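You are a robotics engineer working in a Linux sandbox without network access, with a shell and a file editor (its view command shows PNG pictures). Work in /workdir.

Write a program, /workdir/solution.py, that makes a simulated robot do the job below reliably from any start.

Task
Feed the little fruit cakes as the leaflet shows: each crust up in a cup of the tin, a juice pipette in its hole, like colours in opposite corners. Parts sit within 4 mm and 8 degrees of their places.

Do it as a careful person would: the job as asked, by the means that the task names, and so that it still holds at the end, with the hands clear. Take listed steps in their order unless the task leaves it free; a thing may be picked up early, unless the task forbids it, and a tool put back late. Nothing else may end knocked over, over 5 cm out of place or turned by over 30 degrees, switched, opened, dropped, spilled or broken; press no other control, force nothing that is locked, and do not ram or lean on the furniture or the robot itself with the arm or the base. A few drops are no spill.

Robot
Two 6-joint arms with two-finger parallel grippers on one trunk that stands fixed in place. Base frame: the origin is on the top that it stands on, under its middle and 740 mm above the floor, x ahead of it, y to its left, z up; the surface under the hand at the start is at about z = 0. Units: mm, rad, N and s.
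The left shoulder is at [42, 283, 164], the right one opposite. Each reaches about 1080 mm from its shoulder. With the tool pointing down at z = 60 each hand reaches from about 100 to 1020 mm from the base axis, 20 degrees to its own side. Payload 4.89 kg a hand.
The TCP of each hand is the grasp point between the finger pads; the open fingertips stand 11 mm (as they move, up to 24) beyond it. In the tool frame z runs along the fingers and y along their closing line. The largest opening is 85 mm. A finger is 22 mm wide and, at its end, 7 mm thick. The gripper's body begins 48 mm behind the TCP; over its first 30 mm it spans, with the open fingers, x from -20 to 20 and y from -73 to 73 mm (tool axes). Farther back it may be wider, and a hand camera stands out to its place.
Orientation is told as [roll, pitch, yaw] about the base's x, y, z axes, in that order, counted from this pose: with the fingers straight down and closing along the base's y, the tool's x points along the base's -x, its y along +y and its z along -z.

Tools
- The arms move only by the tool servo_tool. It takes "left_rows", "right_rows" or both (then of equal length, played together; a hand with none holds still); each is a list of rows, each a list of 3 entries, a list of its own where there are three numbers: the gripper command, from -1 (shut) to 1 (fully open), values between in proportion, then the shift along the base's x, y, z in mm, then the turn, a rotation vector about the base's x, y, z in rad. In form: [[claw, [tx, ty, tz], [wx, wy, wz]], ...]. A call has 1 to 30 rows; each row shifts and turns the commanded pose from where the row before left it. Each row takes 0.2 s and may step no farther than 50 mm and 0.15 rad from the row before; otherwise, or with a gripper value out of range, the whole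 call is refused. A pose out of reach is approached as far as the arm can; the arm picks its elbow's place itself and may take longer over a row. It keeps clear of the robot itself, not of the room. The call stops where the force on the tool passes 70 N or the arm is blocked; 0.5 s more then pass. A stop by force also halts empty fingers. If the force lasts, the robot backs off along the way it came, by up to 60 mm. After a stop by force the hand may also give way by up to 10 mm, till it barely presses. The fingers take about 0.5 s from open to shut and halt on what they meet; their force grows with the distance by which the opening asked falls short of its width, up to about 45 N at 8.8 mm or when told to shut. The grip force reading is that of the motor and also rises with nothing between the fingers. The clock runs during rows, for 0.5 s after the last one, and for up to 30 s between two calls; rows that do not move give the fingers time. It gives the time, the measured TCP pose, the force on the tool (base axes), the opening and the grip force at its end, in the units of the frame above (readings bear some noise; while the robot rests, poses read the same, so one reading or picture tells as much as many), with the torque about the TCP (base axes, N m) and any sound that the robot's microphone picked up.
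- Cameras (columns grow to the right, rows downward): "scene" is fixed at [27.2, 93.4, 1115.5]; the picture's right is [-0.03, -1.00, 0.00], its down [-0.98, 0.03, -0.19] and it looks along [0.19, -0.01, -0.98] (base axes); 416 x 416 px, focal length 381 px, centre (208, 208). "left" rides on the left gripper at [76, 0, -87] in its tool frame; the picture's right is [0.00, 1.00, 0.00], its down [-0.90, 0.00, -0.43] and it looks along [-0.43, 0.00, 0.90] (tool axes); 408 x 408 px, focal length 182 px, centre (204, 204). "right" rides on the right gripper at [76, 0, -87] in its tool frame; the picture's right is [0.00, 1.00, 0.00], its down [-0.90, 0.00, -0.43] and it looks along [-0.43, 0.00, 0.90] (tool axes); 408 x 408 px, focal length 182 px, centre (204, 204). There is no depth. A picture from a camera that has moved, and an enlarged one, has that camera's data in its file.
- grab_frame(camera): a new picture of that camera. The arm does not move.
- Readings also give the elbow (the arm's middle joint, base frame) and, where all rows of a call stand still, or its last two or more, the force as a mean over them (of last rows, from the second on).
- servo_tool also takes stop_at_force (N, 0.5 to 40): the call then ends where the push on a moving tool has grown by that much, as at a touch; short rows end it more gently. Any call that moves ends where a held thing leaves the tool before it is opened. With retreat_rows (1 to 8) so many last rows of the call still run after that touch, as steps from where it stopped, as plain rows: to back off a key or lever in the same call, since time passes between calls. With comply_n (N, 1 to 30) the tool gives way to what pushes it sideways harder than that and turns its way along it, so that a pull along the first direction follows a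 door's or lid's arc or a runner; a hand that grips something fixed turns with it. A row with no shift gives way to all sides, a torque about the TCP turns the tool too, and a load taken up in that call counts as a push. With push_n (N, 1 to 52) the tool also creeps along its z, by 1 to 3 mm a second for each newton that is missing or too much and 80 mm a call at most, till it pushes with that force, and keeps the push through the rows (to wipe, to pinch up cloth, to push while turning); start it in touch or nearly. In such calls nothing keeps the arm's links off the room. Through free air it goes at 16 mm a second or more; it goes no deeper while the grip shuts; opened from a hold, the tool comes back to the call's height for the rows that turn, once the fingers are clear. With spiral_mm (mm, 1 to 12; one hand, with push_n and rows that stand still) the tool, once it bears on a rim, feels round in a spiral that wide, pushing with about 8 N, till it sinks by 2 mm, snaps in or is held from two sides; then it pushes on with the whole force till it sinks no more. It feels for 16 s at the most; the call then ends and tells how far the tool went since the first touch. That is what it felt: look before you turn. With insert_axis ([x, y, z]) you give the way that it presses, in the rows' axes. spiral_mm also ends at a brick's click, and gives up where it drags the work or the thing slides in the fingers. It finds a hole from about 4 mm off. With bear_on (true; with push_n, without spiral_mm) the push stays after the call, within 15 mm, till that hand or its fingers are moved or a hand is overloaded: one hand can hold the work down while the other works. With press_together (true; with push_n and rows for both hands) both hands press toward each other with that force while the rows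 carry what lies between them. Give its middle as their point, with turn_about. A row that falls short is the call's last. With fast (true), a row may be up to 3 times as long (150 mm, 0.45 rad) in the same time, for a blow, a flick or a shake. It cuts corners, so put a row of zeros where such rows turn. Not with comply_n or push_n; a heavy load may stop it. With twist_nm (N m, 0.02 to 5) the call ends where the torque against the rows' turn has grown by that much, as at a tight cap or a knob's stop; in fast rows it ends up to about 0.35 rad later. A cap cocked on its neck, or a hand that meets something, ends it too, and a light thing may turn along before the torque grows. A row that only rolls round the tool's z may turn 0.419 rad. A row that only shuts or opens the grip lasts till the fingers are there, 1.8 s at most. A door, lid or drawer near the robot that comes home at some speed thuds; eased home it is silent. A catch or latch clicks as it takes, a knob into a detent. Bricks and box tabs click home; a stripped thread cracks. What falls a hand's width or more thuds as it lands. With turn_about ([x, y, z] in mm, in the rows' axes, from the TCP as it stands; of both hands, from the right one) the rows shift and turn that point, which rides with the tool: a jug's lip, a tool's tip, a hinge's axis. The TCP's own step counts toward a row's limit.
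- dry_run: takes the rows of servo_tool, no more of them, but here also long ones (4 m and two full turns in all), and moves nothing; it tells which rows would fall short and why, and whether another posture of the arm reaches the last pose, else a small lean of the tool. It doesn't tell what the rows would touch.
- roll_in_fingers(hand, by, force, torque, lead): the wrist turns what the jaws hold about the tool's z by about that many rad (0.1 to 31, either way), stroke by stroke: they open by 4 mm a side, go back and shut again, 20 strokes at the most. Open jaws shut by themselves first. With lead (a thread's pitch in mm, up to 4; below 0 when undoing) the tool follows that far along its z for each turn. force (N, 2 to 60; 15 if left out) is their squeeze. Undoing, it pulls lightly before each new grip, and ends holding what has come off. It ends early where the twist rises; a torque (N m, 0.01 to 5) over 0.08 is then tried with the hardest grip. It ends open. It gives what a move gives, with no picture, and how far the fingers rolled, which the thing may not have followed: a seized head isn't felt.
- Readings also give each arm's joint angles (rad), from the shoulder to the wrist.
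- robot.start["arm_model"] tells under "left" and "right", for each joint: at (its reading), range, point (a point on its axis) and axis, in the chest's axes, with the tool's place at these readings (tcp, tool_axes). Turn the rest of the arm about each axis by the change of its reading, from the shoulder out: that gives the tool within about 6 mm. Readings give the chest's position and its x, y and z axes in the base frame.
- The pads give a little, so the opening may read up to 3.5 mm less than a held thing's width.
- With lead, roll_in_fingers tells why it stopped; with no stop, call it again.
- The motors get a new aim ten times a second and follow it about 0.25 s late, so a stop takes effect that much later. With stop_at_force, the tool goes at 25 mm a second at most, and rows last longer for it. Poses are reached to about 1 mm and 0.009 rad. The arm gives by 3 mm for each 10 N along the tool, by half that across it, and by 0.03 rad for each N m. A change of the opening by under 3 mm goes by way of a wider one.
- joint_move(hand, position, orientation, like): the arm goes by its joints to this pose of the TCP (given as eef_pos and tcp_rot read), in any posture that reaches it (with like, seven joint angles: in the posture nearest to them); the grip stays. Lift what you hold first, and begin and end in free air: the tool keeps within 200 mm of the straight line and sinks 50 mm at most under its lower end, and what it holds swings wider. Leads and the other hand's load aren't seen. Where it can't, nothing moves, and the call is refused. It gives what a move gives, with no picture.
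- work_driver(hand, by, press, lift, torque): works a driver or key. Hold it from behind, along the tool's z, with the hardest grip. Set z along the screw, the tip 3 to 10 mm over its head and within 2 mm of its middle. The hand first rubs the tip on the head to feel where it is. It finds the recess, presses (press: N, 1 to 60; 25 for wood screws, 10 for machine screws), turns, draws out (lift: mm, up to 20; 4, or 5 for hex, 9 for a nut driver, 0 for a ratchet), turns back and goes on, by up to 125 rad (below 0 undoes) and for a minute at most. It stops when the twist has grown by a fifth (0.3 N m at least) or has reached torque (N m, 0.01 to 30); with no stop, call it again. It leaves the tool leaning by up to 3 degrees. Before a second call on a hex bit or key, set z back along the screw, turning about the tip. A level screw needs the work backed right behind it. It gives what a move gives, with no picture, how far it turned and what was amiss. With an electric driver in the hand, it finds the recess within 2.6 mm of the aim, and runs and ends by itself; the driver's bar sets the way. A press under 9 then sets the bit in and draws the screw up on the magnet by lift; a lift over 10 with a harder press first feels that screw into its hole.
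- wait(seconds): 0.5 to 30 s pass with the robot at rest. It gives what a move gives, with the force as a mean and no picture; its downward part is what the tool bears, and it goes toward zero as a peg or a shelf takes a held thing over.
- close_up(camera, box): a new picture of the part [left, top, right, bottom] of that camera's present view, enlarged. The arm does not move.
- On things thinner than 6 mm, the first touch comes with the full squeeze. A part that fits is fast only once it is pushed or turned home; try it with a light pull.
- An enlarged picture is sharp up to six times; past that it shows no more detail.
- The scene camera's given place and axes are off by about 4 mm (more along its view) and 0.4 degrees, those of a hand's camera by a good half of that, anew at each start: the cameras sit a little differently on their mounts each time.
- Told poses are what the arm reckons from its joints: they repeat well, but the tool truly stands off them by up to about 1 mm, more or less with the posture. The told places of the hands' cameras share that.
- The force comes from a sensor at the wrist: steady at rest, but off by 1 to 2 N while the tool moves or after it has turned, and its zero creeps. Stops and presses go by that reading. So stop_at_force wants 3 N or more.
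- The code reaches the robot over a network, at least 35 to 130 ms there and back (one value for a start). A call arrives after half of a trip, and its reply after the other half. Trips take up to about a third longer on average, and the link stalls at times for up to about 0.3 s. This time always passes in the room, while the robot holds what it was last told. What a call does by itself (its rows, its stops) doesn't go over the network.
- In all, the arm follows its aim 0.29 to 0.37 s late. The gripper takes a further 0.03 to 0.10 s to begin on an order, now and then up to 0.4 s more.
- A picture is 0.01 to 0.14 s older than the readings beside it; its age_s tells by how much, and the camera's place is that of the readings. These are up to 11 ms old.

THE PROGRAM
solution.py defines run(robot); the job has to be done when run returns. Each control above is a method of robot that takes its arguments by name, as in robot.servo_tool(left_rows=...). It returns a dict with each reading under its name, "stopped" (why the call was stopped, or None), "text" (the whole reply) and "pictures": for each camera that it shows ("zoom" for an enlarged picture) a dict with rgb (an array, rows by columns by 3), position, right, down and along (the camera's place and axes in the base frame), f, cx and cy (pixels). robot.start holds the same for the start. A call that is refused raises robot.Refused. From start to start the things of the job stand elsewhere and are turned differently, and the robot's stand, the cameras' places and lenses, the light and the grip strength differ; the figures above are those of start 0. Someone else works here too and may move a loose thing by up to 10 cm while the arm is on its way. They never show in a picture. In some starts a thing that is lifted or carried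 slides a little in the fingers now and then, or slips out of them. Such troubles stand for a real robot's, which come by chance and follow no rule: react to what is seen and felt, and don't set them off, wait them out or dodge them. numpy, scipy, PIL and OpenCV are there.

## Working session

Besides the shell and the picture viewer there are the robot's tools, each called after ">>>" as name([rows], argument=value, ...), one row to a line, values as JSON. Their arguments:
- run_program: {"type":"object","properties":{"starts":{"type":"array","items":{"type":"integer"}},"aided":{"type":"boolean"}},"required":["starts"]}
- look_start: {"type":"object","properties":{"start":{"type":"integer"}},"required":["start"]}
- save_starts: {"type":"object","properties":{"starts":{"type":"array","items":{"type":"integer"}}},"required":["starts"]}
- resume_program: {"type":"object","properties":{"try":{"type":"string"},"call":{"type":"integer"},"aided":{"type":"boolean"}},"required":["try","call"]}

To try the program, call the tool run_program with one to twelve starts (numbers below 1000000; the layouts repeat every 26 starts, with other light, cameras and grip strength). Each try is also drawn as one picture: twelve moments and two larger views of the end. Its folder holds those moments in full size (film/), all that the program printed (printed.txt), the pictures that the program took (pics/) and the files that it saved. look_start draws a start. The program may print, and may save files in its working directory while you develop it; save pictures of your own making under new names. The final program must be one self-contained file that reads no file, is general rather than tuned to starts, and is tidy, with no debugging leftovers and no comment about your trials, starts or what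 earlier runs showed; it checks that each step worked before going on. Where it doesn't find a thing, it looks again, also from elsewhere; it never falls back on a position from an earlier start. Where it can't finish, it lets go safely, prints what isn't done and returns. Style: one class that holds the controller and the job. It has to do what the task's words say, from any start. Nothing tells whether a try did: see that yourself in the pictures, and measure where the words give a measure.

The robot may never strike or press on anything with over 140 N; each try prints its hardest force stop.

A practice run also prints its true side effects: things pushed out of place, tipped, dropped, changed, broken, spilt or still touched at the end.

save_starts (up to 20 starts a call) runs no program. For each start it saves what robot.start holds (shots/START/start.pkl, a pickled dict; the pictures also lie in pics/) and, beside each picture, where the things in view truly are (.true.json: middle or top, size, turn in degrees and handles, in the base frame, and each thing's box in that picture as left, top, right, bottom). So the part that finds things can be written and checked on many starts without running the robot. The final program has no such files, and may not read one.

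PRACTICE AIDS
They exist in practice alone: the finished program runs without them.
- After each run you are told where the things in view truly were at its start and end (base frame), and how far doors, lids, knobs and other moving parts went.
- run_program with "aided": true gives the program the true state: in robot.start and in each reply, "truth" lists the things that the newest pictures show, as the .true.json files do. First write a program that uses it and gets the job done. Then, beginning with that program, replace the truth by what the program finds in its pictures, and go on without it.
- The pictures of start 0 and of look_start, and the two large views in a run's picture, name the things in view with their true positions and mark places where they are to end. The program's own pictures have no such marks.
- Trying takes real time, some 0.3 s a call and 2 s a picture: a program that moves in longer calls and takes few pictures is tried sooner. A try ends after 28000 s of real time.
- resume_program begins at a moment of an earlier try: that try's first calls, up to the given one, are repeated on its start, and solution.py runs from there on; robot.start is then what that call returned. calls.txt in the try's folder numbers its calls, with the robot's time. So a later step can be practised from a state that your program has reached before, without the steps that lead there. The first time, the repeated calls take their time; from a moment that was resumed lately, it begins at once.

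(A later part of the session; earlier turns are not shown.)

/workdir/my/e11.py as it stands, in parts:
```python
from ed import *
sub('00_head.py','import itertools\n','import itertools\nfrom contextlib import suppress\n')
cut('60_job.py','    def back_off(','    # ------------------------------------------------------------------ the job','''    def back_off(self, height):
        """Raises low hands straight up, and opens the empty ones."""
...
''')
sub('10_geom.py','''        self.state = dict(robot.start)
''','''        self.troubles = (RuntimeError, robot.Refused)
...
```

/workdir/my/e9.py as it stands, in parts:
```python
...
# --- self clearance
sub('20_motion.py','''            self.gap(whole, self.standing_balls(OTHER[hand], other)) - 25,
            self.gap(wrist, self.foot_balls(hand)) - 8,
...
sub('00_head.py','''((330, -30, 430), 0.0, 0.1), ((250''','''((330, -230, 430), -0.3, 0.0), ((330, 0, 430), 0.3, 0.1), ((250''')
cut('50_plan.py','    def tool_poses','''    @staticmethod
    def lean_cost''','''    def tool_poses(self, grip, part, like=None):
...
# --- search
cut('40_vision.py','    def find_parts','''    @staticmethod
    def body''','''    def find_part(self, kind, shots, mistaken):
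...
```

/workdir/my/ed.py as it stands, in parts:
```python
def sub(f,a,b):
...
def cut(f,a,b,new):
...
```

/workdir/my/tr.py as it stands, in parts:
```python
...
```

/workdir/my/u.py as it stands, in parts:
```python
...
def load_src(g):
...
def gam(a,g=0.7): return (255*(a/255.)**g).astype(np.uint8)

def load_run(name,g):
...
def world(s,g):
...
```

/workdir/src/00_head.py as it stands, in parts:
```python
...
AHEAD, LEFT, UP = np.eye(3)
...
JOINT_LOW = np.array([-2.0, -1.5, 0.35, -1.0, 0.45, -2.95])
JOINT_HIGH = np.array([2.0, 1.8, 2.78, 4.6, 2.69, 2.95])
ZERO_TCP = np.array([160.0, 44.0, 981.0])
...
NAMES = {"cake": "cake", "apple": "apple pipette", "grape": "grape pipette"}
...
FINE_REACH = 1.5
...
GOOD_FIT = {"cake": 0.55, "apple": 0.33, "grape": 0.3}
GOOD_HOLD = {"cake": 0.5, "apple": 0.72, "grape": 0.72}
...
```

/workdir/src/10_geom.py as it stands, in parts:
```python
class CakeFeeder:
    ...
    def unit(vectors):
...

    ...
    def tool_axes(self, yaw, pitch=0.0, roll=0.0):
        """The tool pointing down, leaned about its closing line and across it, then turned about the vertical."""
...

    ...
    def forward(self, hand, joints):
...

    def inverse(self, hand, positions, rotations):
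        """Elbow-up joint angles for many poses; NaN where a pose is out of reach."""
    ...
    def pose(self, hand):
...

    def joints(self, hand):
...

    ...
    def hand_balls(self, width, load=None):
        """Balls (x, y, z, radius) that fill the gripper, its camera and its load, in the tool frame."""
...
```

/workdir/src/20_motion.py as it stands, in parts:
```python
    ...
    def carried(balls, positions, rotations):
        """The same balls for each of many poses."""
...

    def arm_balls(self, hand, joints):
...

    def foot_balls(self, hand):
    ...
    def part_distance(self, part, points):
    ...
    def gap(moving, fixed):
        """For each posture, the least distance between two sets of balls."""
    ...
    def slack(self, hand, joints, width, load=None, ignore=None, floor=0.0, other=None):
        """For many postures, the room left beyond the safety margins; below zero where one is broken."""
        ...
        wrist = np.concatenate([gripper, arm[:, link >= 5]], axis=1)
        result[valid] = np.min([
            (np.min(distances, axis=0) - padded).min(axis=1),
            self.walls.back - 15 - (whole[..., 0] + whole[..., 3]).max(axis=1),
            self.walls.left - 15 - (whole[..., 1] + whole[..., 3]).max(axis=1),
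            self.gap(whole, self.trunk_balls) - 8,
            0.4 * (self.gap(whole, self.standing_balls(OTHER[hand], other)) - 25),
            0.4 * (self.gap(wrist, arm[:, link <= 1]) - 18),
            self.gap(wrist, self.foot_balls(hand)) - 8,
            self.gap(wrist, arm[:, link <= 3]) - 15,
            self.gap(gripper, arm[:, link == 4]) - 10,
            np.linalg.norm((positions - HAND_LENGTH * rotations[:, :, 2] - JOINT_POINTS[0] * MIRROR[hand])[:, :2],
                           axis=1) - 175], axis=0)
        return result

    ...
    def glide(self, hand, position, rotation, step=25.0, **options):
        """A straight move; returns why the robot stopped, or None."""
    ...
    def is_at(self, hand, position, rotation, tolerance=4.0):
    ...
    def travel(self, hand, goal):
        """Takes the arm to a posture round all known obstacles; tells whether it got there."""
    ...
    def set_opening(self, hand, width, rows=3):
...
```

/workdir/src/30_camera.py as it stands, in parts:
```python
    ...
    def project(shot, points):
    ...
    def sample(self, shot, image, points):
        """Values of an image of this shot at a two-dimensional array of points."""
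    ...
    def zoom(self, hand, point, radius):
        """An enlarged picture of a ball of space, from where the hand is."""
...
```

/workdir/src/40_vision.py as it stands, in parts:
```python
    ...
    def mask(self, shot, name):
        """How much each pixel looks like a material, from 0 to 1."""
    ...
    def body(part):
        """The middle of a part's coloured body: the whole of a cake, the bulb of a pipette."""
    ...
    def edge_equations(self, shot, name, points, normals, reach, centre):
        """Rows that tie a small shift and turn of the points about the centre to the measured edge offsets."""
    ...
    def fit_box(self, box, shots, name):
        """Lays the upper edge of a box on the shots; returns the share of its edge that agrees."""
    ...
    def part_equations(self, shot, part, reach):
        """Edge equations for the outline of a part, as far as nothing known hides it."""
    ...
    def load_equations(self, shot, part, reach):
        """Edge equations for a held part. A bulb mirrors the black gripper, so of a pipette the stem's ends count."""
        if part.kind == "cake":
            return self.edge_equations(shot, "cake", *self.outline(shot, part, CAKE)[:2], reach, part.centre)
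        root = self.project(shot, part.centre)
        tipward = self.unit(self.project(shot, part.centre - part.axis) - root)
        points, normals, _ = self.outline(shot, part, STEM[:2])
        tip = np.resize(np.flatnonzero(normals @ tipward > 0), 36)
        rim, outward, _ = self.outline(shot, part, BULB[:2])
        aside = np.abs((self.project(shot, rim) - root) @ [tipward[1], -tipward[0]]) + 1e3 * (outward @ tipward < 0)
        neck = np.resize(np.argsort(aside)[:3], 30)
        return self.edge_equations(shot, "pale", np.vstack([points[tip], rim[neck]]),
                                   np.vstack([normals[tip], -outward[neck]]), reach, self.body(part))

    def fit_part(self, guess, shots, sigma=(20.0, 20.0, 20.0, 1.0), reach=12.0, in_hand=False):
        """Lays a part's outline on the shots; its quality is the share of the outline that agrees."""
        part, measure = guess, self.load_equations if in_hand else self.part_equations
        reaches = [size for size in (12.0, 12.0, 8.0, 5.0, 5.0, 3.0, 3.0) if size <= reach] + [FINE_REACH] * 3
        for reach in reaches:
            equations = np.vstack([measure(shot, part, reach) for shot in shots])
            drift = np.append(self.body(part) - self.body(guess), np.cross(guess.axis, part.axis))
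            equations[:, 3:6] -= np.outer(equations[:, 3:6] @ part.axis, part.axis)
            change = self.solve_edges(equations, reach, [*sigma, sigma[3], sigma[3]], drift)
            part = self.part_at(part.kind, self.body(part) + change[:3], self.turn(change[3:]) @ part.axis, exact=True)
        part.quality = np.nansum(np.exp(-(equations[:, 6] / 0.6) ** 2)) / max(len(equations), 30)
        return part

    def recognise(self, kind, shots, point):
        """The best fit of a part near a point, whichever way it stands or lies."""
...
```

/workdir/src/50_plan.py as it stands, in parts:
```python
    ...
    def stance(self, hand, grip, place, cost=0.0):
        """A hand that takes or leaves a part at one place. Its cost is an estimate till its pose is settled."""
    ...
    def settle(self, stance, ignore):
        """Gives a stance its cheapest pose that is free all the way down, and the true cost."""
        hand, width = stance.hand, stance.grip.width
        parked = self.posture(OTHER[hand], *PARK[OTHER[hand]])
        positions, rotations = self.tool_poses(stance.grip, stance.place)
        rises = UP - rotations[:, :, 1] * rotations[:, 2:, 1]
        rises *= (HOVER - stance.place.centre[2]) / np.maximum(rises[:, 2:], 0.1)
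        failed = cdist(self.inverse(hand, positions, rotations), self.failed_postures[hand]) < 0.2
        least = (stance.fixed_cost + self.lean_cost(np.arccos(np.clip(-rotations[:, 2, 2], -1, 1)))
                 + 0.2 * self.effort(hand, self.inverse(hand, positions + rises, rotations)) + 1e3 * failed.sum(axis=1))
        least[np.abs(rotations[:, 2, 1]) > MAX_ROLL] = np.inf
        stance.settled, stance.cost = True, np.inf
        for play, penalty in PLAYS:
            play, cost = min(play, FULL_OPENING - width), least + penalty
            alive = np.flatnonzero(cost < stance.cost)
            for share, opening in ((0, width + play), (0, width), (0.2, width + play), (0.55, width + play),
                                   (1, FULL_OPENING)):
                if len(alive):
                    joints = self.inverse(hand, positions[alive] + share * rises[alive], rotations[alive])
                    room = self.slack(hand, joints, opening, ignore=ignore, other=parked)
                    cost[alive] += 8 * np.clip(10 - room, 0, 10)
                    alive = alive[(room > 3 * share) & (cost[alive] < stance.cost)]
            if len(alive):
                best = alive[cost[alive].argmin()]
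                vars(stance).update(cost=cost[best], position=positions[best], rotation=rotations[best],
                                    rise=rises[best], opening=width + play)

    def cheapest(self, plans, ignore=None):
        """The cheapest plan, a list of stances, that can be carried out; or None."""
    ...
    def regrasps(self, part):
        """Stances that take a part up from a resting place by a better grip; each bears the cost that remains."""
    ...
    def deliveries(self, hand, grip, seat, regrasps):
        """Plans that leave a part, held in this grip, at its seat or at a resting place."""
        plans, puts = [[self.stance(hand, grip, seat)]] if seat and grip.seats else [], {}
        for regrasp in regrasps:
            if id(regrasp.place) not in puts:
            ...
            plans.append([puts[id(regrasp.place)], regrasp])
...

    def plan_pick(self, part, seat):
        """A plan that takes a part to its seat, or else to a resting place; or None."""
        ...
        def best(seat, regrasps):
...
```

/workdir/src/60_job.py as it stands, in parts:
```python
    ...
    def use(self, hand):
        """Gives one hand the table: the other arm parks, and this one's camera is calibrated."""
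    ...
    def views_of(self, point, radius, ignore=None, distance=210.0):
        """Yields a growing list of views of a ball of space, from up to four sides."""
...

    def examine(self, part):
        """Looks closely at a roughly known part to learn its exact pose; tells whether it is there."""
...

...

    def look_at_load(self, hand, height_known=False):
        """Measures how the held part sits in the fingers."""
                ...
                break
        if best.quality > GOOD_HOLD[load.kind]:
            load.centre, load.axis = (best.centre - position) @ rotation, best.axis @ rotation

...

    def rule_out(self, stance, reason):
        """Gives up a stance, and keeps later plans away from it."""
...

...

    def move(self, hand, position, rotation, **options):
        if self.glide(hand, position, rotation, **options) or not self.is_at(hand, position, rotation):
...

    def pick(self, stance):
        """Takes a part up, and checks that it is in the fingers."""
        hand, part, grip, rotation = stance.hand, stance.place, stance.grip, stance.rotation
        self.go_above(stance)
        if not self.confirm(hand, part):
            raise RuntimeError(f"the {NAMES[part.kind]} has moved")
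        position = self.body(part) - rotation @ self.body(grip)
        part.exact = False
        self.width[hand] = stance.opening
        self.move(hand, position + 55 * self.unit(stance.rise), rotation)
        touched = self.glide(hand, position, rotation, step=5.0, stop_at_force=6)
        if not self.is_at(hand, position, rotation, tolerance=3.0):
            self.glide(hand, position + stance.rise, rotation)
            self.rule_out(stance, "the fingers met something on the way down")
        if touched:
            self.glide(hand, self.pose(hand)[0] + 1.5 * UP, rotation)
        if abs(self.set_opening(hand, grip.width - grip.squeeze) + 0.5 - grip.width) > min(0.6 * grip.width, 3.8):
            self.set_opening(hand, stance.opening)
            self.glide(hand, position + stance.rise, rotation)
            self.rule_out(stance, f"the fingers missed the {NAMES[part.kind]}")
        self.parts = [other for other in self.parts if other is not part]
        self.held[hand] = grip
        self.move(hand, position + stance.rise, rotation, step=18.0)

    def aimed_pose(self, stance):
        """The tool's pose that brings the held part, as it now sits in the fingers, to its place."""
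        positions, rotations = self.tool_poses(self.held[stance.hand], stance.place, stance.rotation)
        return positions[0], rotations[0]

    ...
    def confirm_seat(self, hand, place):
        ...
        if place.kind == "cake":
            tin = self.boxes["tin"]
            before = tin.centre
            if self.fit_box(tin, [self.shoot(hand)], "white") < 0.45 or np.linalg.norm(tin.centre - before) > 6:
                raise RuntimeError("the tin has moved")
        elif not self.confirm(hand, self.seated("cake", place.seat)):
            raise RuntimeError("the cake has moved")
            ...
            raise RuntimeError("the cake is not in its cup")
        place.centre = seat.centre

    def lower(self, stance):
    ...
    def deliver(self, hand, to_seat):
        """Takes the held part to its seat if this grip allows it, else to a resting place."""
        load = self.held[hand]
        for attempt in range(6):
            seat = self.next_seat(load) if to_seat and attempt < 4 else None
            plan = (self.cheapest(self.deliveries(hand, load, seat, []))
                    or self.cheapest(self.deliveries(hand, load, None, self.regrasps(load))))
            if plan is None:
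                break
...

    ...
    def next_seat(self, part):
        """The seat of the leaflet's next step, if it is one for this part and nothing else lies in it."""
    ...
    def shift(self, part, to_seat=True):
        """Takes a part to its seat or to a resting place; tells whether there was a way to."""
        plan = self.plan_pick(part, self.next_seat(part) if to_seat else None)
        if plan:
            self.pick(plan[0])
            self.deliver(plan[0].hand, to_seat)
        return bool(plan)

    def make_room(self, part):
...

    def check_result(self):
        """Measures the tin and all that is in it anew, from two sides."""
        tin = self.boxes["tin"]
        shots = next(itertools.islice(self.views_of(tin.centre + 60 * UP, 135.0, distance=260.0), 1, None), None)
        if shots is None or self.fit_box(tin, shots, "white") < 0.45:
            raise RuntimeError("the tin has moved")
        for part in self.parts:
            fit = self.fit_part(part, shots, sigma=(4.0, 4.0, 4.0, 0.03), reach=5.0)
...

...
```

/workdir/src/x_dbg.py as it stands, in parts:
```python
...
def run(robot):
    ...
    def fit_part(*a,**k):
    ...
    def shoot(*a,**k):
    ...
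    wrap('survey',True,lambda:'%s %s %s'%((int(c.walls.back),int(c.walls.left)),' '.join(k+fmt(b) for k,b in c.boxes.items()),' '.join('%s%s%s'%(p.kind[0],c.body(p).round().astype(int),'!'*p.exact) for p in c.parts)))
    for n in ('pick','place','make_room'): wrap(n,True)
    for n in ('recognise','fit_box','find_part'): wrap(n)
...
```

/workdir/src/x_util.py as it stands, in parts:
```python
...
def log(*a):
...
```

View /tmp/a.png

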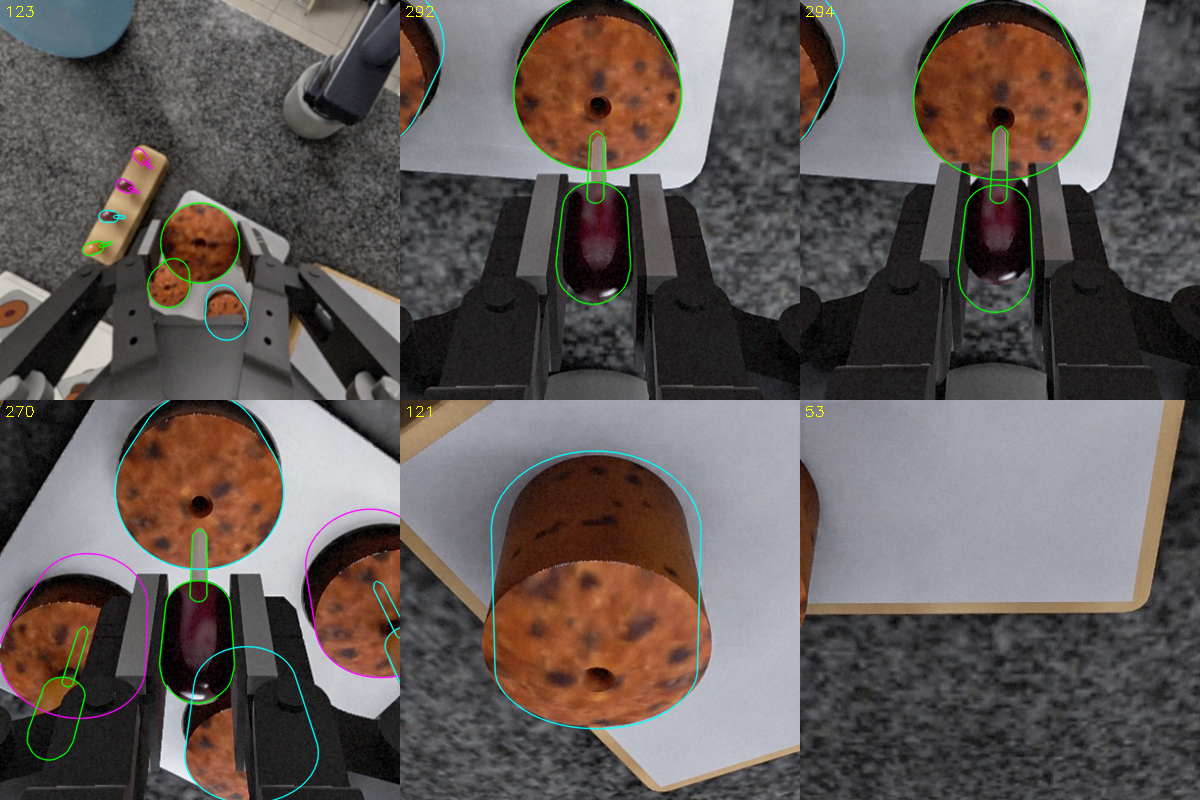

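```bash
cd /workdir/my; cat v2.py; cat > t11.py <<'EOF'
from u import *
import os
load_src(globals()); G=globals()
D=[]
for run in sorted(os.listdir('/workdir/runs')):
    if run<'010' or not os.path.exists(f'/workdir/runs/{run}/shots.pkl') or not os.path.exists(f'/workdir/runs/{run}/trace.pkl'): continue
    T={n:r for n,_,_,r in pickle.load(open(f'/workdir/runs/{run}/trace.pkl','rb'))}
    ns=[int(l.split()[0][1:]) for l in open(f'/workdir/runs/{run}/log.txt') if 'look_at_load' in l and 'cake(' not in l]
    for s in load_run(run,G):
        if s.n in ns: s.run=run; s.truth=T[s.n].get('truth'); D.append(s)
pickle.dump(D,open('H.pkl','wb')); print(len(D))
strips=[]
for s in D:
    c=world(s,G); h=s.camera; l=c.held[h]; p,R=c.pose(h); cen,ax=p+R@l.centre,R@l.axis
    P=cen+np.linspace(-60,20,240)[:,None,None]*ax+np.linspace(-4,4,14)[None,:,None]*R[:,1]
    im=c.sample(s,s.rgb,P); b=im[...,2].astype(float); b=np.clip(b/np.percentile(b[60:150,5:9],80)*200,0,255).astype(np.uint8)
    strips.append(np.vstack([gam(im),np.dstack([b]*3)]))
cv2.imwrite('/tmp/a.png',np.hstack(strips)[...,::-1])
EOF
python3 t11.py; python3 - <<'EOF'
import json,glob
t=[]
for f in glob.glob('/workdir/shots/*/pics/*.true.json'):
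    d=json.load(open(f)); d=d if isinstance(d,list) else d.get('things',d)
    t+=[x.get('tilt') for x in d if 'juice' in x['name']]
import collections; print(collections.Counter(t))
EOF
```

```text
from u import *
import re,sys
load_src(globals()); G=globals(); exec(open('../src/x_dbg.py').read()); ims=[]
for run_ in sys.argv[1:]:
    S={s.n:s for s in load_run(run_,G)}; prev=None; k=0
    for l in open(glob.glob(f'../runs/{run_}*/log.txt')[0]):
        if ' pick ' in l and prev: prev=None; print(); k=0
        m=re.match(r'#(\d+) .*look_at_load.*(apple|grape)\(.*true \[(.*)\] tilt (\d+)',l)
        if not m: continue
        k+=1
        if k>5 or world(S[int(m[1])],G).pose("left")[0][2]>158:
            prev=prev or world(S[int(m[1])],G).held["left"]; continue
        s=S[int(m[1])]; c=world(s,G); t=np.array(m[3].split(),float); h=s.camera; c.zoom=lambda *a:s
        if prev is None: prev=c.held[h]
        c.held[h]=prev; q=[]; fp=c.fit_part
        def f(*a,**k): r=fp(*a,**k); q.append(r.quality); return r
        c.fit_part=f; c.look_at_load(h); p,R=c.pose(h)
        print(m[1],'%.1f %.1f %.1f'%(*prev.centre-t,),'a%.2f'%prev.axis[0],'q%.2f'%max(q),len(q),end=' | ')
        if max(q)<0.9: ims.append(draw(c,s,[Record(kind=m[2],centre=p+R@prev.centre,axis=R@prev.axis)],G,816,'%.2f'%max(q))[230:430,320:490])
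mont(ims[:28],7,'/tmp/a.png')
32
Counter({2: 255})
```

View /tmp/a.png

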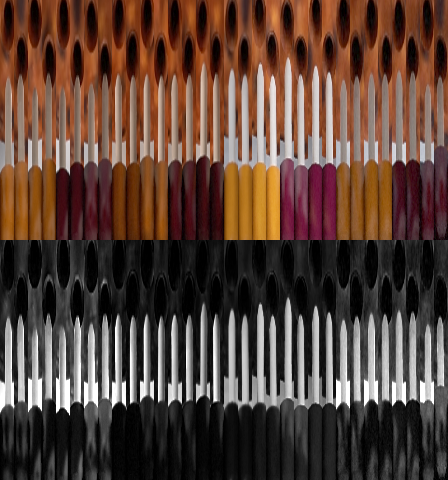

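```bash
cd /workdir/my; ls ../runs/*/dry.pkl; cat > t12.py <<'EOF'
from u import *
import re
load_src(globals()); G=globals()
S=load_run('016_start28',G); c=world(S[40],G)
def gaps(q,w=75.):
    arm=c.arm_balls('left',q); L=c.link_index; gr=c.carried(c.hand_balls(w),*c.forward('left',q))
    A={k:arm[:,L==k] for k in range(8)}; A['g']=gr; A['f']=c.foot_balls('left')[None]; A['t']=c.trunk_balls[None]
    return {(a,b):c.gap(A[a],A[b])[0] for a in (4,5,6,7,'g') for b in ('f','t',0,1,2,3,4) if not (a==4 and b in (2,3,4)) and not (a in(5,6,7) and b==4)}
for z in (52.6,57):
    q=c.inverse('left',np.array([272.6,375.7,z]),c.tool_axes(0.3))[0]; g=gaps(q); print(q,sorted([(round(v),k) for k,v in g.items()],key=lambda t:t[0])[:5],c.slack('left',q,75.,floor=-500,ignore=None))
for f in sorted(glob.glob('../runs/*/dry.pkl'))[-1:]:
    out=pickle.load(open(f,'rb')); ok=[];bad=[]
    for Q,t in out:
        if 'fall short' not in t: ok.append(gaps(Q[-1]))
        elif re.search(r'fall short: row %d \('%len(Q),t): bad.append((gaps(Q[-1]),t,Q[-1]))
    print(len(ok),len(bad))
    for k in ok[0]:
        v=np.sort([g[k] for g in ok])
        if v[0]<70: print(k,v[:6].round())
    for g,t,q in bad[:30]: print(sorted([(round(v),k) for k,v in g.items()],key=lambda t:t[0])[:3],re.search(r'short by [\d.]+',t)[0],q[1:3])
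EOF
python3 t12.py
```

```text
../runs/015_start29/dry.pklTraceback (most recent call last):
  File "/workdir/my/t12.py", line 10, in <module>
    q=c.inverse('left',np.array([272.6,375.7,z]),c.tool_axes(0.3))[0]; g=gaps(q); print(q,sorted([(round(v),k) for k,v in g.items()],key=lambda t:t[0])[:5],c.slack('left',q,75.,floor=-500,ignore=None))
                                                                                                   ~~~~~^^^
ValueError: cannot convert float NaN to integer
```

```bash
cd /workdir/my; sed -i 's/^S=load_run/JOINT_HIGH[2]=3\nS=load_run/' t12.py; sed -i 's/for z in (52.6,57):/for x,z in ((277.6,52.6),(277.6,57)):/; s/\[272.6,375.7,z\]/[x,375.7,z]/' t12.py; python3 t12.py; python3 tr.py 016_start28 133;  python3 tr.py 016_start28 163
```

```text
[-0.45 -0.64  2.78  2.14  1.57 -0.15] [(13, ('g', 1)), (20, (5, 0)), (22, (4, 0)), (23, (6, 2)), (27, ('g', 2))] [-1.83]
[-0.45 -0.65  2.77  2.11  1.57 -0.15] [(13, ('g', 1)), (24, (5, 0)), (26, (4, 0)), (27, (6, 2)), (27, ('g', 2))] [-2.04]
466 30
(4, 'f') [ 69.  74.  84.  85.  94. 105.]
(4, 't') [61. 62. 65. 75. 80. 85.]
(4, 0) [20. 21. 21. 21. 21. 23.]
(4, 1) [57. 57. 57. 58. 58. 58.]
(5, 'f') [ 67.  72.  83.  83.  92. 103.]
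(5, 't') [13. 13. 20. 23. 26. 30.]
(5, 0) [19. 19. 19. 19. 20. 21.]
(5, 1) [46. 46. 46. 47. 47. 47.]
(5, 2) [48. 48. 48. 49. 49. 49.]
(6, 't') [ 8. 12. 12. 13. 13. 15.]
(6, 0) [63. 64. 64. 64. 65. 66.]
(6, 1) [21. 21. 21. 23. 23. 23.]
(6, 2) [21. 22. 22. 22. 22. 22.]
(7, 't') [ 8. 11. 11. 12. 14. 14.]
(7, 1) [45. 52. 53. 54. 55. 55.]
(7, 2) [49. 64. 68. 68. 69. 72.]
('g', 'f') [24. 29. 31. 31. 32. 33.]
('g', 't') [ 9. 10. 10. 10. 10. 10.]
('g', 0) [24. 28. 30. 38. 38. 38.]
('g', 1) [17. 17. 18. 19. 20. 20.]
('g', 2) [37. 37. 39. 39. 40. 41.]
('g', 4) [12. 12. 12. 13. 14. 17.]
[(21, ('g', 1)), (35, ('g', 2)), (59, (7, 't'))] short by 56.0 [-0.34  2.42]
[(25, ('g', 1)), (38, ('g', 2)), (76, ('g', 0))] short by 33.0 [-0.72  2.6 ]
[(16, ('g', 1)), (28, ('g', 2)), (77, ('g', 0))] short by 59.0 [-0.78  2.52]
[(16, ('g', 'f')), (47, ('g', 0)), (66, ('g', 4))] short by 41.0 [-0.09  2.62]
[(26, ('g', 'f')), (50, ('g', 4)), (52, ('g', 0))] short by 24.0 [-0.12  2.65]
[(24, ('g', 1)), (39, ('g', 2)), (42, (4, 't'))] short by 26.0 [-0.95  2.51]
[(19, ('g', 0)), (27, ('g', 1)), (36, ('g', 4))] short by 61.0 [-0.36  2.48]
[(14, ('g', 'f')), (21, ('g', 0)), (33, ('g', 1))] short by 98.0 [-0.23  2.61]
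[(25, ('g', 1)), (38, ('g', 2)), (39, (5, 0))] short by 69.0 [-0.82  2.72]
[(28, ('g', 'f')), (35, (6, 2)), (43, ('g', 4))] short by 55.0 [-0.19  2.74]
[(25, ('g', 1)), (46, ('g', 2)), (60, (4, 0))] short by 65.0 [-0.53  2.68]
[(27, ('g', 4)), (30, ('g', 'f')), (45, ('g', 0))] short by 33.0 [-0.11  2.69]
[(21, ('g', 1)), (36, ('g', 2)), (76, ('g', 0))] short by 36.0 [-0.43  2.42]
[(17, ('g', 1)), (31, ('g', 2)), (62, (7, 1))] short by 27.0 [-1.06  2.56]
[(24, ('g', 1)), (37, ('g', 2)), (53, (4, 0))] short by 99.0 [-0.67  2.69]
[(27, ('g', 1)), (38, (5, 0)), (40, (4, 0))] short by 71.0 [-0.78  2.73]
[(11, ('g', 'f')), (32, ('g', 0)), (37, ('g', 1))] short by 120.0 [-0.3   2.66]
[(20, ('g', 1)), (43, ('g', 0)), (43, ('g', 2))] short by 5.0 [-0.92  2.53]
[(20, ('g', 0)), (20, ('g', 1)), (49, ('g', 'f'))] short by 41.0 [-0.88  2.65]
[(29, ('g', 1)), (42, ('g', 2)), (56, (5, 0))] short by 39.0 [-0.85  2.68]
[(19, ('g', 1)), (34, ('g', 2)), (80, (7, 1))] short by 70.0 [-0.55  2.55]
[(24, ('g', 1)), (35, ('g', 0)), (37, ('g', 2))] short by 65.0 [-0.74  2.66]
[(30, ('g', 'f')), (41, ('g', 0)), (47, ('g', 4))] short by 13.0 [-0.19  2.61]
[(22, (5, 0)), (23, (4, 0)), (23, (6, 2))] short by 4.0 [-0.6   2.78]
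[(22, ('g', 'f')), (26, (6, 2)), (27, (5, 0))] short by 86.0 [-0.42  2.77]
[(20, ('g', 1)), (33, ('g', 2)), (63, ('g', 0))] short by 56.0 [-0.57  2.46]
[(9, ('g', 'f')), (26, ('g', 0)), (30, ('g', 4))] short by 118.0 [-0.41  2.73]
[(26, ('g', 1)), (39, ('g', 2)), (57, ('g', 'f'))] short by 63.0 [-0.2   2.41]
[(29, ('g', 'f')), (44, (6, 2)), (46, ('g', 1))] short by 108.0 [-0.32  2.72]
[(35, ('g', 1)), (48, ('g', 2)), (94, ('g', 'f'))] short by 64.0 [-0.18  2.42]
133 l 18 claw 1.00 [277.2, 373.0, 169.7] [0.004, 0.005, -0.525] [0.0, 0.8, 0.0] 84.8 0.1  
163 l 13 claw 1.00 [277.9, 374.6, 169.6] [-0.002, 0.0, 2.876] [-1.5, 4.9, -2.0] 84.8 0.0  
```

```bash
cd /workdir/my && cat > e12.py <<'EOF'
from ed import *
sub('00_head.py','2.0, 1.8, 2.78,','2.0, 1.8, 2.76,')
sub('20_motion.py' if 'foot_balls(hand)) - 8' in open('../src/20_motion.py').read() else '10_geom.py','self.gap(wrist, self.foot_balls(hand)) - 8,','0.4 * (self.gap(wrist, self.foot_balls(hand)) - 22),')
sub('40_vision.py','''        part.quality = np.nansum(np.exp(-(equations[:, 6] / 0.6) ** 2)) / max(len(equations), 30)
''','''        part.quality = np.nansum(np.exp(-(equations[:, 6] / 0.6) ** 2)) / max(len(equations), 30)
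''')
sub('40_vision.py','''        root = self.project(shot, part.centre)
''','''        if "stem" not in shot.masks:
            blue = cv2.GaussianBlur(shot.rgb[..., 2].astype(np.float32), (0, 0), 1.0)
            level = np.percentile(self.sample(shot, blue, part.centre - np.arange(10, 40)[:, None, None] * part.axis), 75)
            shot.masks["stem"] = self.mask(shot, "pale") * np.clip(2.5 * blue / np.float32(level + 1) - 0.75, 0, 1)
        root = self.project(shot, part.centre)
''')
sub('40_vision.py','self.edge_equations(shot, "pale", np.vstack','self.edge_equations(shot, "stem", np.vstack')
cut('60_job.py','    def examine(','    def look_at_load(','''    def examine(self, part, tries=3):
        """Looks closely at a roughly known part to learn its exact pose; tells whether it is there."""
        spot = self.body(part)
        for shots in itertools.islice(self.views_of(spot, 58.0, part), 1, None):
            fit = self.recognise(part.kind, shots[-2:], spot)
            if fit.quality < 0.1 or any(other.exact and self.part_distance(other, self.body(fit)) < 0
                                        for other in self.parts):
                break
            if fit.quality > GOOD_FIT[part.kind]:
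                vars(part).update(vars(fit), exact=np.linalg.norm(self.body(fit) - spot) < 30)
                return part.exact or (tries > 1 and self.examine(part, tries - 1))
        return False

    def confirm(self, hand, part):
        """Tells whether a part has stayed in its place, as far as it shows from here, and corrects that place."""
        shot = self.zoom(hand, part.centre, 52.0)
        if len(self.part_equations(shot, part, FINE_REACH)) < 25:
            return True
        fit = self.fit_part(part, [shot], sigma=(4.0, 4.0, 0.15, 0.01), reach=5.0)
        if fit.quality < 0.85 * GOOD_FIT[part.kind] or np.linalg.norm(fit.centre - part.centre) > 5:
            part.exact = False
            return False
        vars(part).update(vars(fit))
        return True

''')
sub('60_job.py','''        if best.quality > GOOD_HOLD[load.kind]:
            load.centre''','''        if best.quality > GOOD_HOLD[load.kind] and (load.kind == "cake" or best.centre[2] < centre[2] + 2.5):
            load.centre''')
cut('60_job.py','    def rule_out(','    def move(','''    def rule_out(self, stance):
        """Keeps later plans away from a stance that has failed."""
        posture = self.inverse(stance.hand, stance.position, stance.rotation)
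        self.failed_postures[stance.hand] = np.vstack([self.failed_postures[stance.hand], posture])

    def go_above(self, stance):
        """Tells whether the hand got above its stance and can reach down to it."""
        hand, way_down = stance.hand, [[0, (-stance.rise).tolist(), [0, 0, 0]]]
        self.use(hand)
        if (self.travel(hand, self.inverse(hand, stance.position + stance.rise, stance.rotation)[0])
                and "fall short" not in self.robot.dry_run(**{hand + "_rows": way_down})["text"]):
            return True
        self.rule_out(stance)
        return False

''')
cut('60_job.py','    def pick(','    def aimed_pose(','''    def pick(self, stance):
        """Takes a part up from right above it, and checks that it is in the fingers."""
        hand, part, grip, rotation = stance.hand, stance.place, stance.grip, stance.rotation
        self.width[hand] = stance.opening
        for height in (55, 48):
            if not self.confirm(hand, part):
                raise RuntimeError(f"the {NAMES[part.kind]} has moved")
            position = self.body(part) - rotation @ self.body(grip)
            self.move(hand, position + height * self.unit(stance.rise), rotation)
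        part.exact = False
        touched = self.glide(hand, position, rotation, step=5.0, stop_at_force=6)
        if not self.is_at(hand, position, rotation, tolerance=3.0):
            self.give_up(stance, "the fingers met something on the way down")
        if touched:
            self.glide(hand, self.pose(hand)[0] + 1.5 * UP, rotation)
        if abs(self.set_opening(hand, grip.width - grip.squeeze) + 0.5 - grip.width) > min(0.6 * grip.width, 3.8):
            self.set_opening(hand, stance.opening)
            self.give_up(stance, f"the fingers missed the {NAMES[part.kind]}")
        self.parts = [other for other in self.parts if other is not part]
        self.held[hand] = grip
        self.move(hand, position + stance.rise, rotation, step=18.0)

    def give_up(self, stance, reason):
        self.glide(stance.hand, stance.position + stance.rise, stance.rotation)
        self.rule_out(stance)
        raise RuntimeError(reason)

''')
sub('60_job.py','''            tin = self.boxes["tin"]
            before = tin.centre
            if self.fit_box(tin, [self.shoot(hand)], "white") < 0.45 or np.linalg.norm(tin.centre - before) > 6:
                raise RuntimeError("the tin has moved")
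''','''            tin, posture = self.boxes["tin"], self.inverse(hand, *self.pose(hand))[0]
            before = dict(vars(tin))
            if self.fit_box(tin, [self.shoot(hand)], "white") < 0.45:
                vars(tin).update(before)
                self.look_at_tin()
                if not self.travel(hand, posture):
                    raise RuntimeError("no free way back to the tin was found")
            if np.linalg.norm(tin.centre - before["centre"]) > 6:
                raise RuntimeError("the tin has moved")
''')
sub('60_job.py','''        place.centre = seat.centre
''','''        place.centre = np.append(seat.centre[:2], place.centre[2])
''')
sub('60_job.py','''        self.go_above(stance)
        if place.seat is not None:''','''        if not self.go_above(stance):
            return False
        if place.seat is not None:''')
sub('60_job.py','''    def check_result(self):
        """Measures the tin and all that is in it anew, from two sides."""
        tin = self.boxes["tin"]
        shots = next(itertools.islice(self.views_of(tin.centre + 60 * UP, 135.0, distance=260.0), 1, None), None)
        if shots is None or self.fit_box(tin, shots, "white") < 0.45:
            raise RuntimeError("the tin has moved")
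''','''    def check_result(self):
        """Measures the tin and all that is in it anew."""
        shots = self.look_at_tin()
''')
sub('60_job.py','''    def look_at_load(''','''    def look_at_tin(self):
        """Measures the tin from two sides, and returns the shots."""
        tin = self.boxes["tin"]
        shots = next(itertools.islice(self.views_of(tin.centre + 60 * UP, 135.0, distance=260.0), 1, None), None)
        if shots is None or self.fit_box(tin, shots, "white") < 0.45:
            raise RuntimeError("the tin has moved")
        return shots

    def look_at_load(''')
sub('60_job.py','''        plan = self.plan_pick(part, self.next_seat(part) if to_seat else None)
        if plan:
            self.pick(plan[0])
            self.deliver(plan[0].hand, to_seat)
        return bool(plan)
''','''        for _ in range(8):
            plan = self.plan_pick(part, self.next_seat(part) if to_seat else None)
            if plan is None:
                break
            if self.go_above(plan[0]):
                self.pick(plan[0])
                self.deliver(plan[0].hand, to_seat)
                return True
        return False
''')
sub('60_job.py','''        for attempt in range(6):
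            seat = self.next_seat(load) if to_seat and attempt < 4 else None
            plan = (self.cheapest(self.deliveries(hand, load, seat, []))
                    or self.cheapest(self.deliveries(hand, load, None, self.regrasps(load))))
''','''        for attempt in range(8):
            direct = self.cheapest(self.deliveries(hand, load, self.next_seat(load) if to_seat else None, []))
            plan = direct if attempt < 5 else None
            plan = plan or self.cheapest(self.deliveries(hand, load, None, self.regrasps(load))) or direct
''')
sub('50_plan.py','''        plans, puts = [[self.stance(hand, grip, seat)]] if seat and grip.seats else [], {}
''','''        plans, puts = [], {}
        if seat and grip.seats:
            # Where the fingers would meet the crust, a pipette is let go with its stem part of the way in.
            for short in (0,) if grip.kind == "cake" else (0, 6, 12):
                place = Record(kind=seat.kind, centre=seat.centre + short * UP, axis=UP, seat=seat.seat)
                plans.append([self.stance(hand, grip, place, 120 * short)])
''')
sub('50_plan.py','''        failed = cdist(self.inverse(hand, positions, rotations), self.failed_postures[hand]) < 0.2
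''','''        joints, failed = self.inverse(hand, positions, rotations), self.failed_postures[hand]
        failures = ((cdist(joints, failed) < 0.2) + 0.15 * (cdist(joints[:, :5], failed[:, :5]) < 0.1)).sum(axis=1)
''')
sub('50_plan.py','1e3 * failed.sum(axis=1))','1e3 * failures)')
sub('x_dbg.py',"('pick','place','make_room')","('pick','place','make_room','rule_out','look_at_tin')")
EOF
python3 e12.py && bash build.sh; cat > t13.py <<'EOF'
from u import *
load_src(globals()); G=globals()
for s in pickle.load(open('H.pkl','rb')):
    c=world(s,G); h=s.camera; l=c.held[h]; p,R=c.pose(h); c.zoom=lambda *a:s; q=[]; fp=c.fit_part
    def f(*a,**k): r=fp(*a,**k); q.append(r.quality); return r
    c.fit_part=f; l.centre=np.array([0,0,28.]); l.axis=-UP; c.look_at_load(h)
    t=min(s.truth,key=lambda t:np.linalg.norm(p+R@l.centre-t['centre']))
    print(s.run[-2:],s.n,(l.centre-(np.array(t['centre'])-p)@R).round(1),'%.2f'%l.axis[0],'q%.2f'%max(q),len(q),end=' | ')
EOF
python3 t13.py; python3 v2.py 011_start26 011_start9 011_start41
```

```text
26 215 [ 0.  -0.3 -1.1] -0.00 q0.99 1 | 26 217 [-0.  -0.6 -0.9] -0.00 q0.99 1 | 26 235 [ 0.1 -0.1 -1.4] 0.03 q0.99 1 | 26 237 [ 0.8 -0.  -0.6] 0.03 q0.98 1 | 26 255 [ 0.6 -0.2 -1.9] 0.02 q0.99 1 | 26 257 [ 1.2  0.4 -2.1] 0.02 q0.99 1 | 26 275 [-0.4 -0.1 -0.4] 0.03 q1.00 1 | 26 278 [-0.4  0.2 -0.3] 0.03 q0.99 1 | 30 169 [ 0.9  0.2 -0.7] -0.01 q0.99 1 | 30 171 [ 0.8  0.7 -0.8] -0.01 q0.99 1 | 30 190 [-0.9  0.6  1.2] 0.02 q0.87 1 | 30 192 [-0.3  0.8  0.6] 0.02 q0.88 1 | 30 209 [ 0.5  0.4 -0.7] 0.00 q1.00 1 | 30 211 [ 0.4  0.2 -0.2] 0.00 q0.99 1 | 30 229 [0.4 0.1 0.4] -0.03 q0.99 1 | 30 232 [0.7 0.3 0. ] -0.02 q0.82 21 | 33 210 [ 0.2 -0.3  0.6] -0.02 q0.99 1 | 33 212 [-0.4 -0.3  0.1] -0.02 q0.99 1 | 33 241 [-0.8 -0.2  0.7] -0.04 q0.99 1 | 33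 243 [-0.8  0.7 -0.2] -0.04 q0.99 1 | 33 261 [-1.4 -0.1  0.1] -0.05 q1.00 1 | 33 264 [-1.3 -0.1  1.1] -0.05 q0.99 1 | 33 283 [-0.2  0.2 -0.8] -0.04 q1.00 1 | 33 285 [-0.9  0.2  0. ] -0.04 q0.99 1 | 34 227 [-0.4  0.3 -0.8] 0.01 q0.99 1 | 34 230 [-0.3 -0.4 -1.1] 0.01 q0.99 1 | 34 249 [-0.6 -0.1  1. ] -0.00 q0.99 1 | 34 252 [-1.3 -0.3  1. ] -0.00 q0.99 1 | 34 270 [-0.5 -0.1 -0.9] -0.01 q1.00 1 | 34 273 [-0.4  0.4  0.7] -0.02 q0.99 1 | 34 292 [-0.8 -0.4 -0.1] 0.04 q0.98 1 | 34 294 [-0.5  0.3 -0.1] 0.04 q0.99 1 | 190 -0.2 0.1 -0.9 a-0.00 q1.00 1 | 192 -0.3 -0.2 -0.4 a-0.00 q0.99 1 | 
213 -0.7 -0.0 0.2 a0.00 q0.99 1 | 215 -0.4 -0.4 0.0 a0.00 q1.00 1 | 
236 -0.3 0.5 -0.1 a-0.00 q0.99 1 | 239 -0.4 -0.4 -0.0 a-0.00 q0.99 1 | 
262 -0.4 -0.1 0.5 a-0.01 q0.99 1 | 265 -0.0 -0.4 0.1 a-0.00 q0.99 1 | 270 -0.1 -0.6 0.2 a-0.00 q0.99 1 | 165 0.5 -0.1 -0.7 a-0.00 q0.99 1 | 167 0.4 0.1 -1.0 a-0.00 q0.99 1 | 173 1.0 0.2 -1.7 a-0.00 q0.99 1 | 
196 0.6 -0.1 -0.6 a0.00 q0.99 1 | 199 0.3 -0.1 -0.5 a0.01 q0.99 1 | 
221 -0.7 -0.4 0.3 a-0.01 q0.99 1 | 224 -0.5 -0.7 0.0 a-0.01 q0.99 1 | 
247 0.2 -0.3 -1.5 a-0.01 q0.99 1 | 253 0.4 0.4 -1.6 a-0.01 q0.98 1 | 179 0.4 1.0 -2.1 a-0.03 q0.99 1 | 182 0.9 0.2 -1.9 a-0.03 q0.99 1 | 189 0.3 -0.1 -1.2 a-0.03 q1.00 1 | 
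213 -0.5 -0.7 -1.0 a-0.01 q0.99 1 | 215 0.2 -0.2 0.1 a-0.01 q1.00 1 | 
236 -1.0 0.3 -1.9 a-0.28 q0.99 1 | 239 -0.7 0.3 -1.7 a-0.29 q0.99 1 | 
261 0.2 -0.5 -0.9 a-0.01 q1.00 1 | 263 -0.0 -0.1 -0.6 a-0.01 q0.98 1 | 270 -0.2 -0.6 -0.1 a-0.01 q0.99 1 | Traceback (most recent call last):
  File "/workdir/my/v2.py", line 20, in <module>
    mont(ims[:28],7,'/tmp/a.png')
    ~~~~^^^^^^^^^^^^^^^^^^^^^^^^^
  File "/workdir/my/u.py", line 20, in mont
    cv2.imwrite(name,np.vstack([np.hstack(ims[i:i+cols]) for i in range(0,len(ims),cols)])[...,::-1])
                     ~~~~~~~~~^^^^^^^^^^^^^^^^^^^^^^^^^^^^^^^^^^^^^^^^^^^^^^^^^^^^^^^^^^^^
    return _nx.concatenate(arrs, 0, dtype=dtype, casting=casting)
           ~~~~~~~~~~~~~~~^^^^^^^^^^^^^^^^^^^^^^^^^^^^^^^^^^^^^^^
ValueError: need at least one array to concatenate
```

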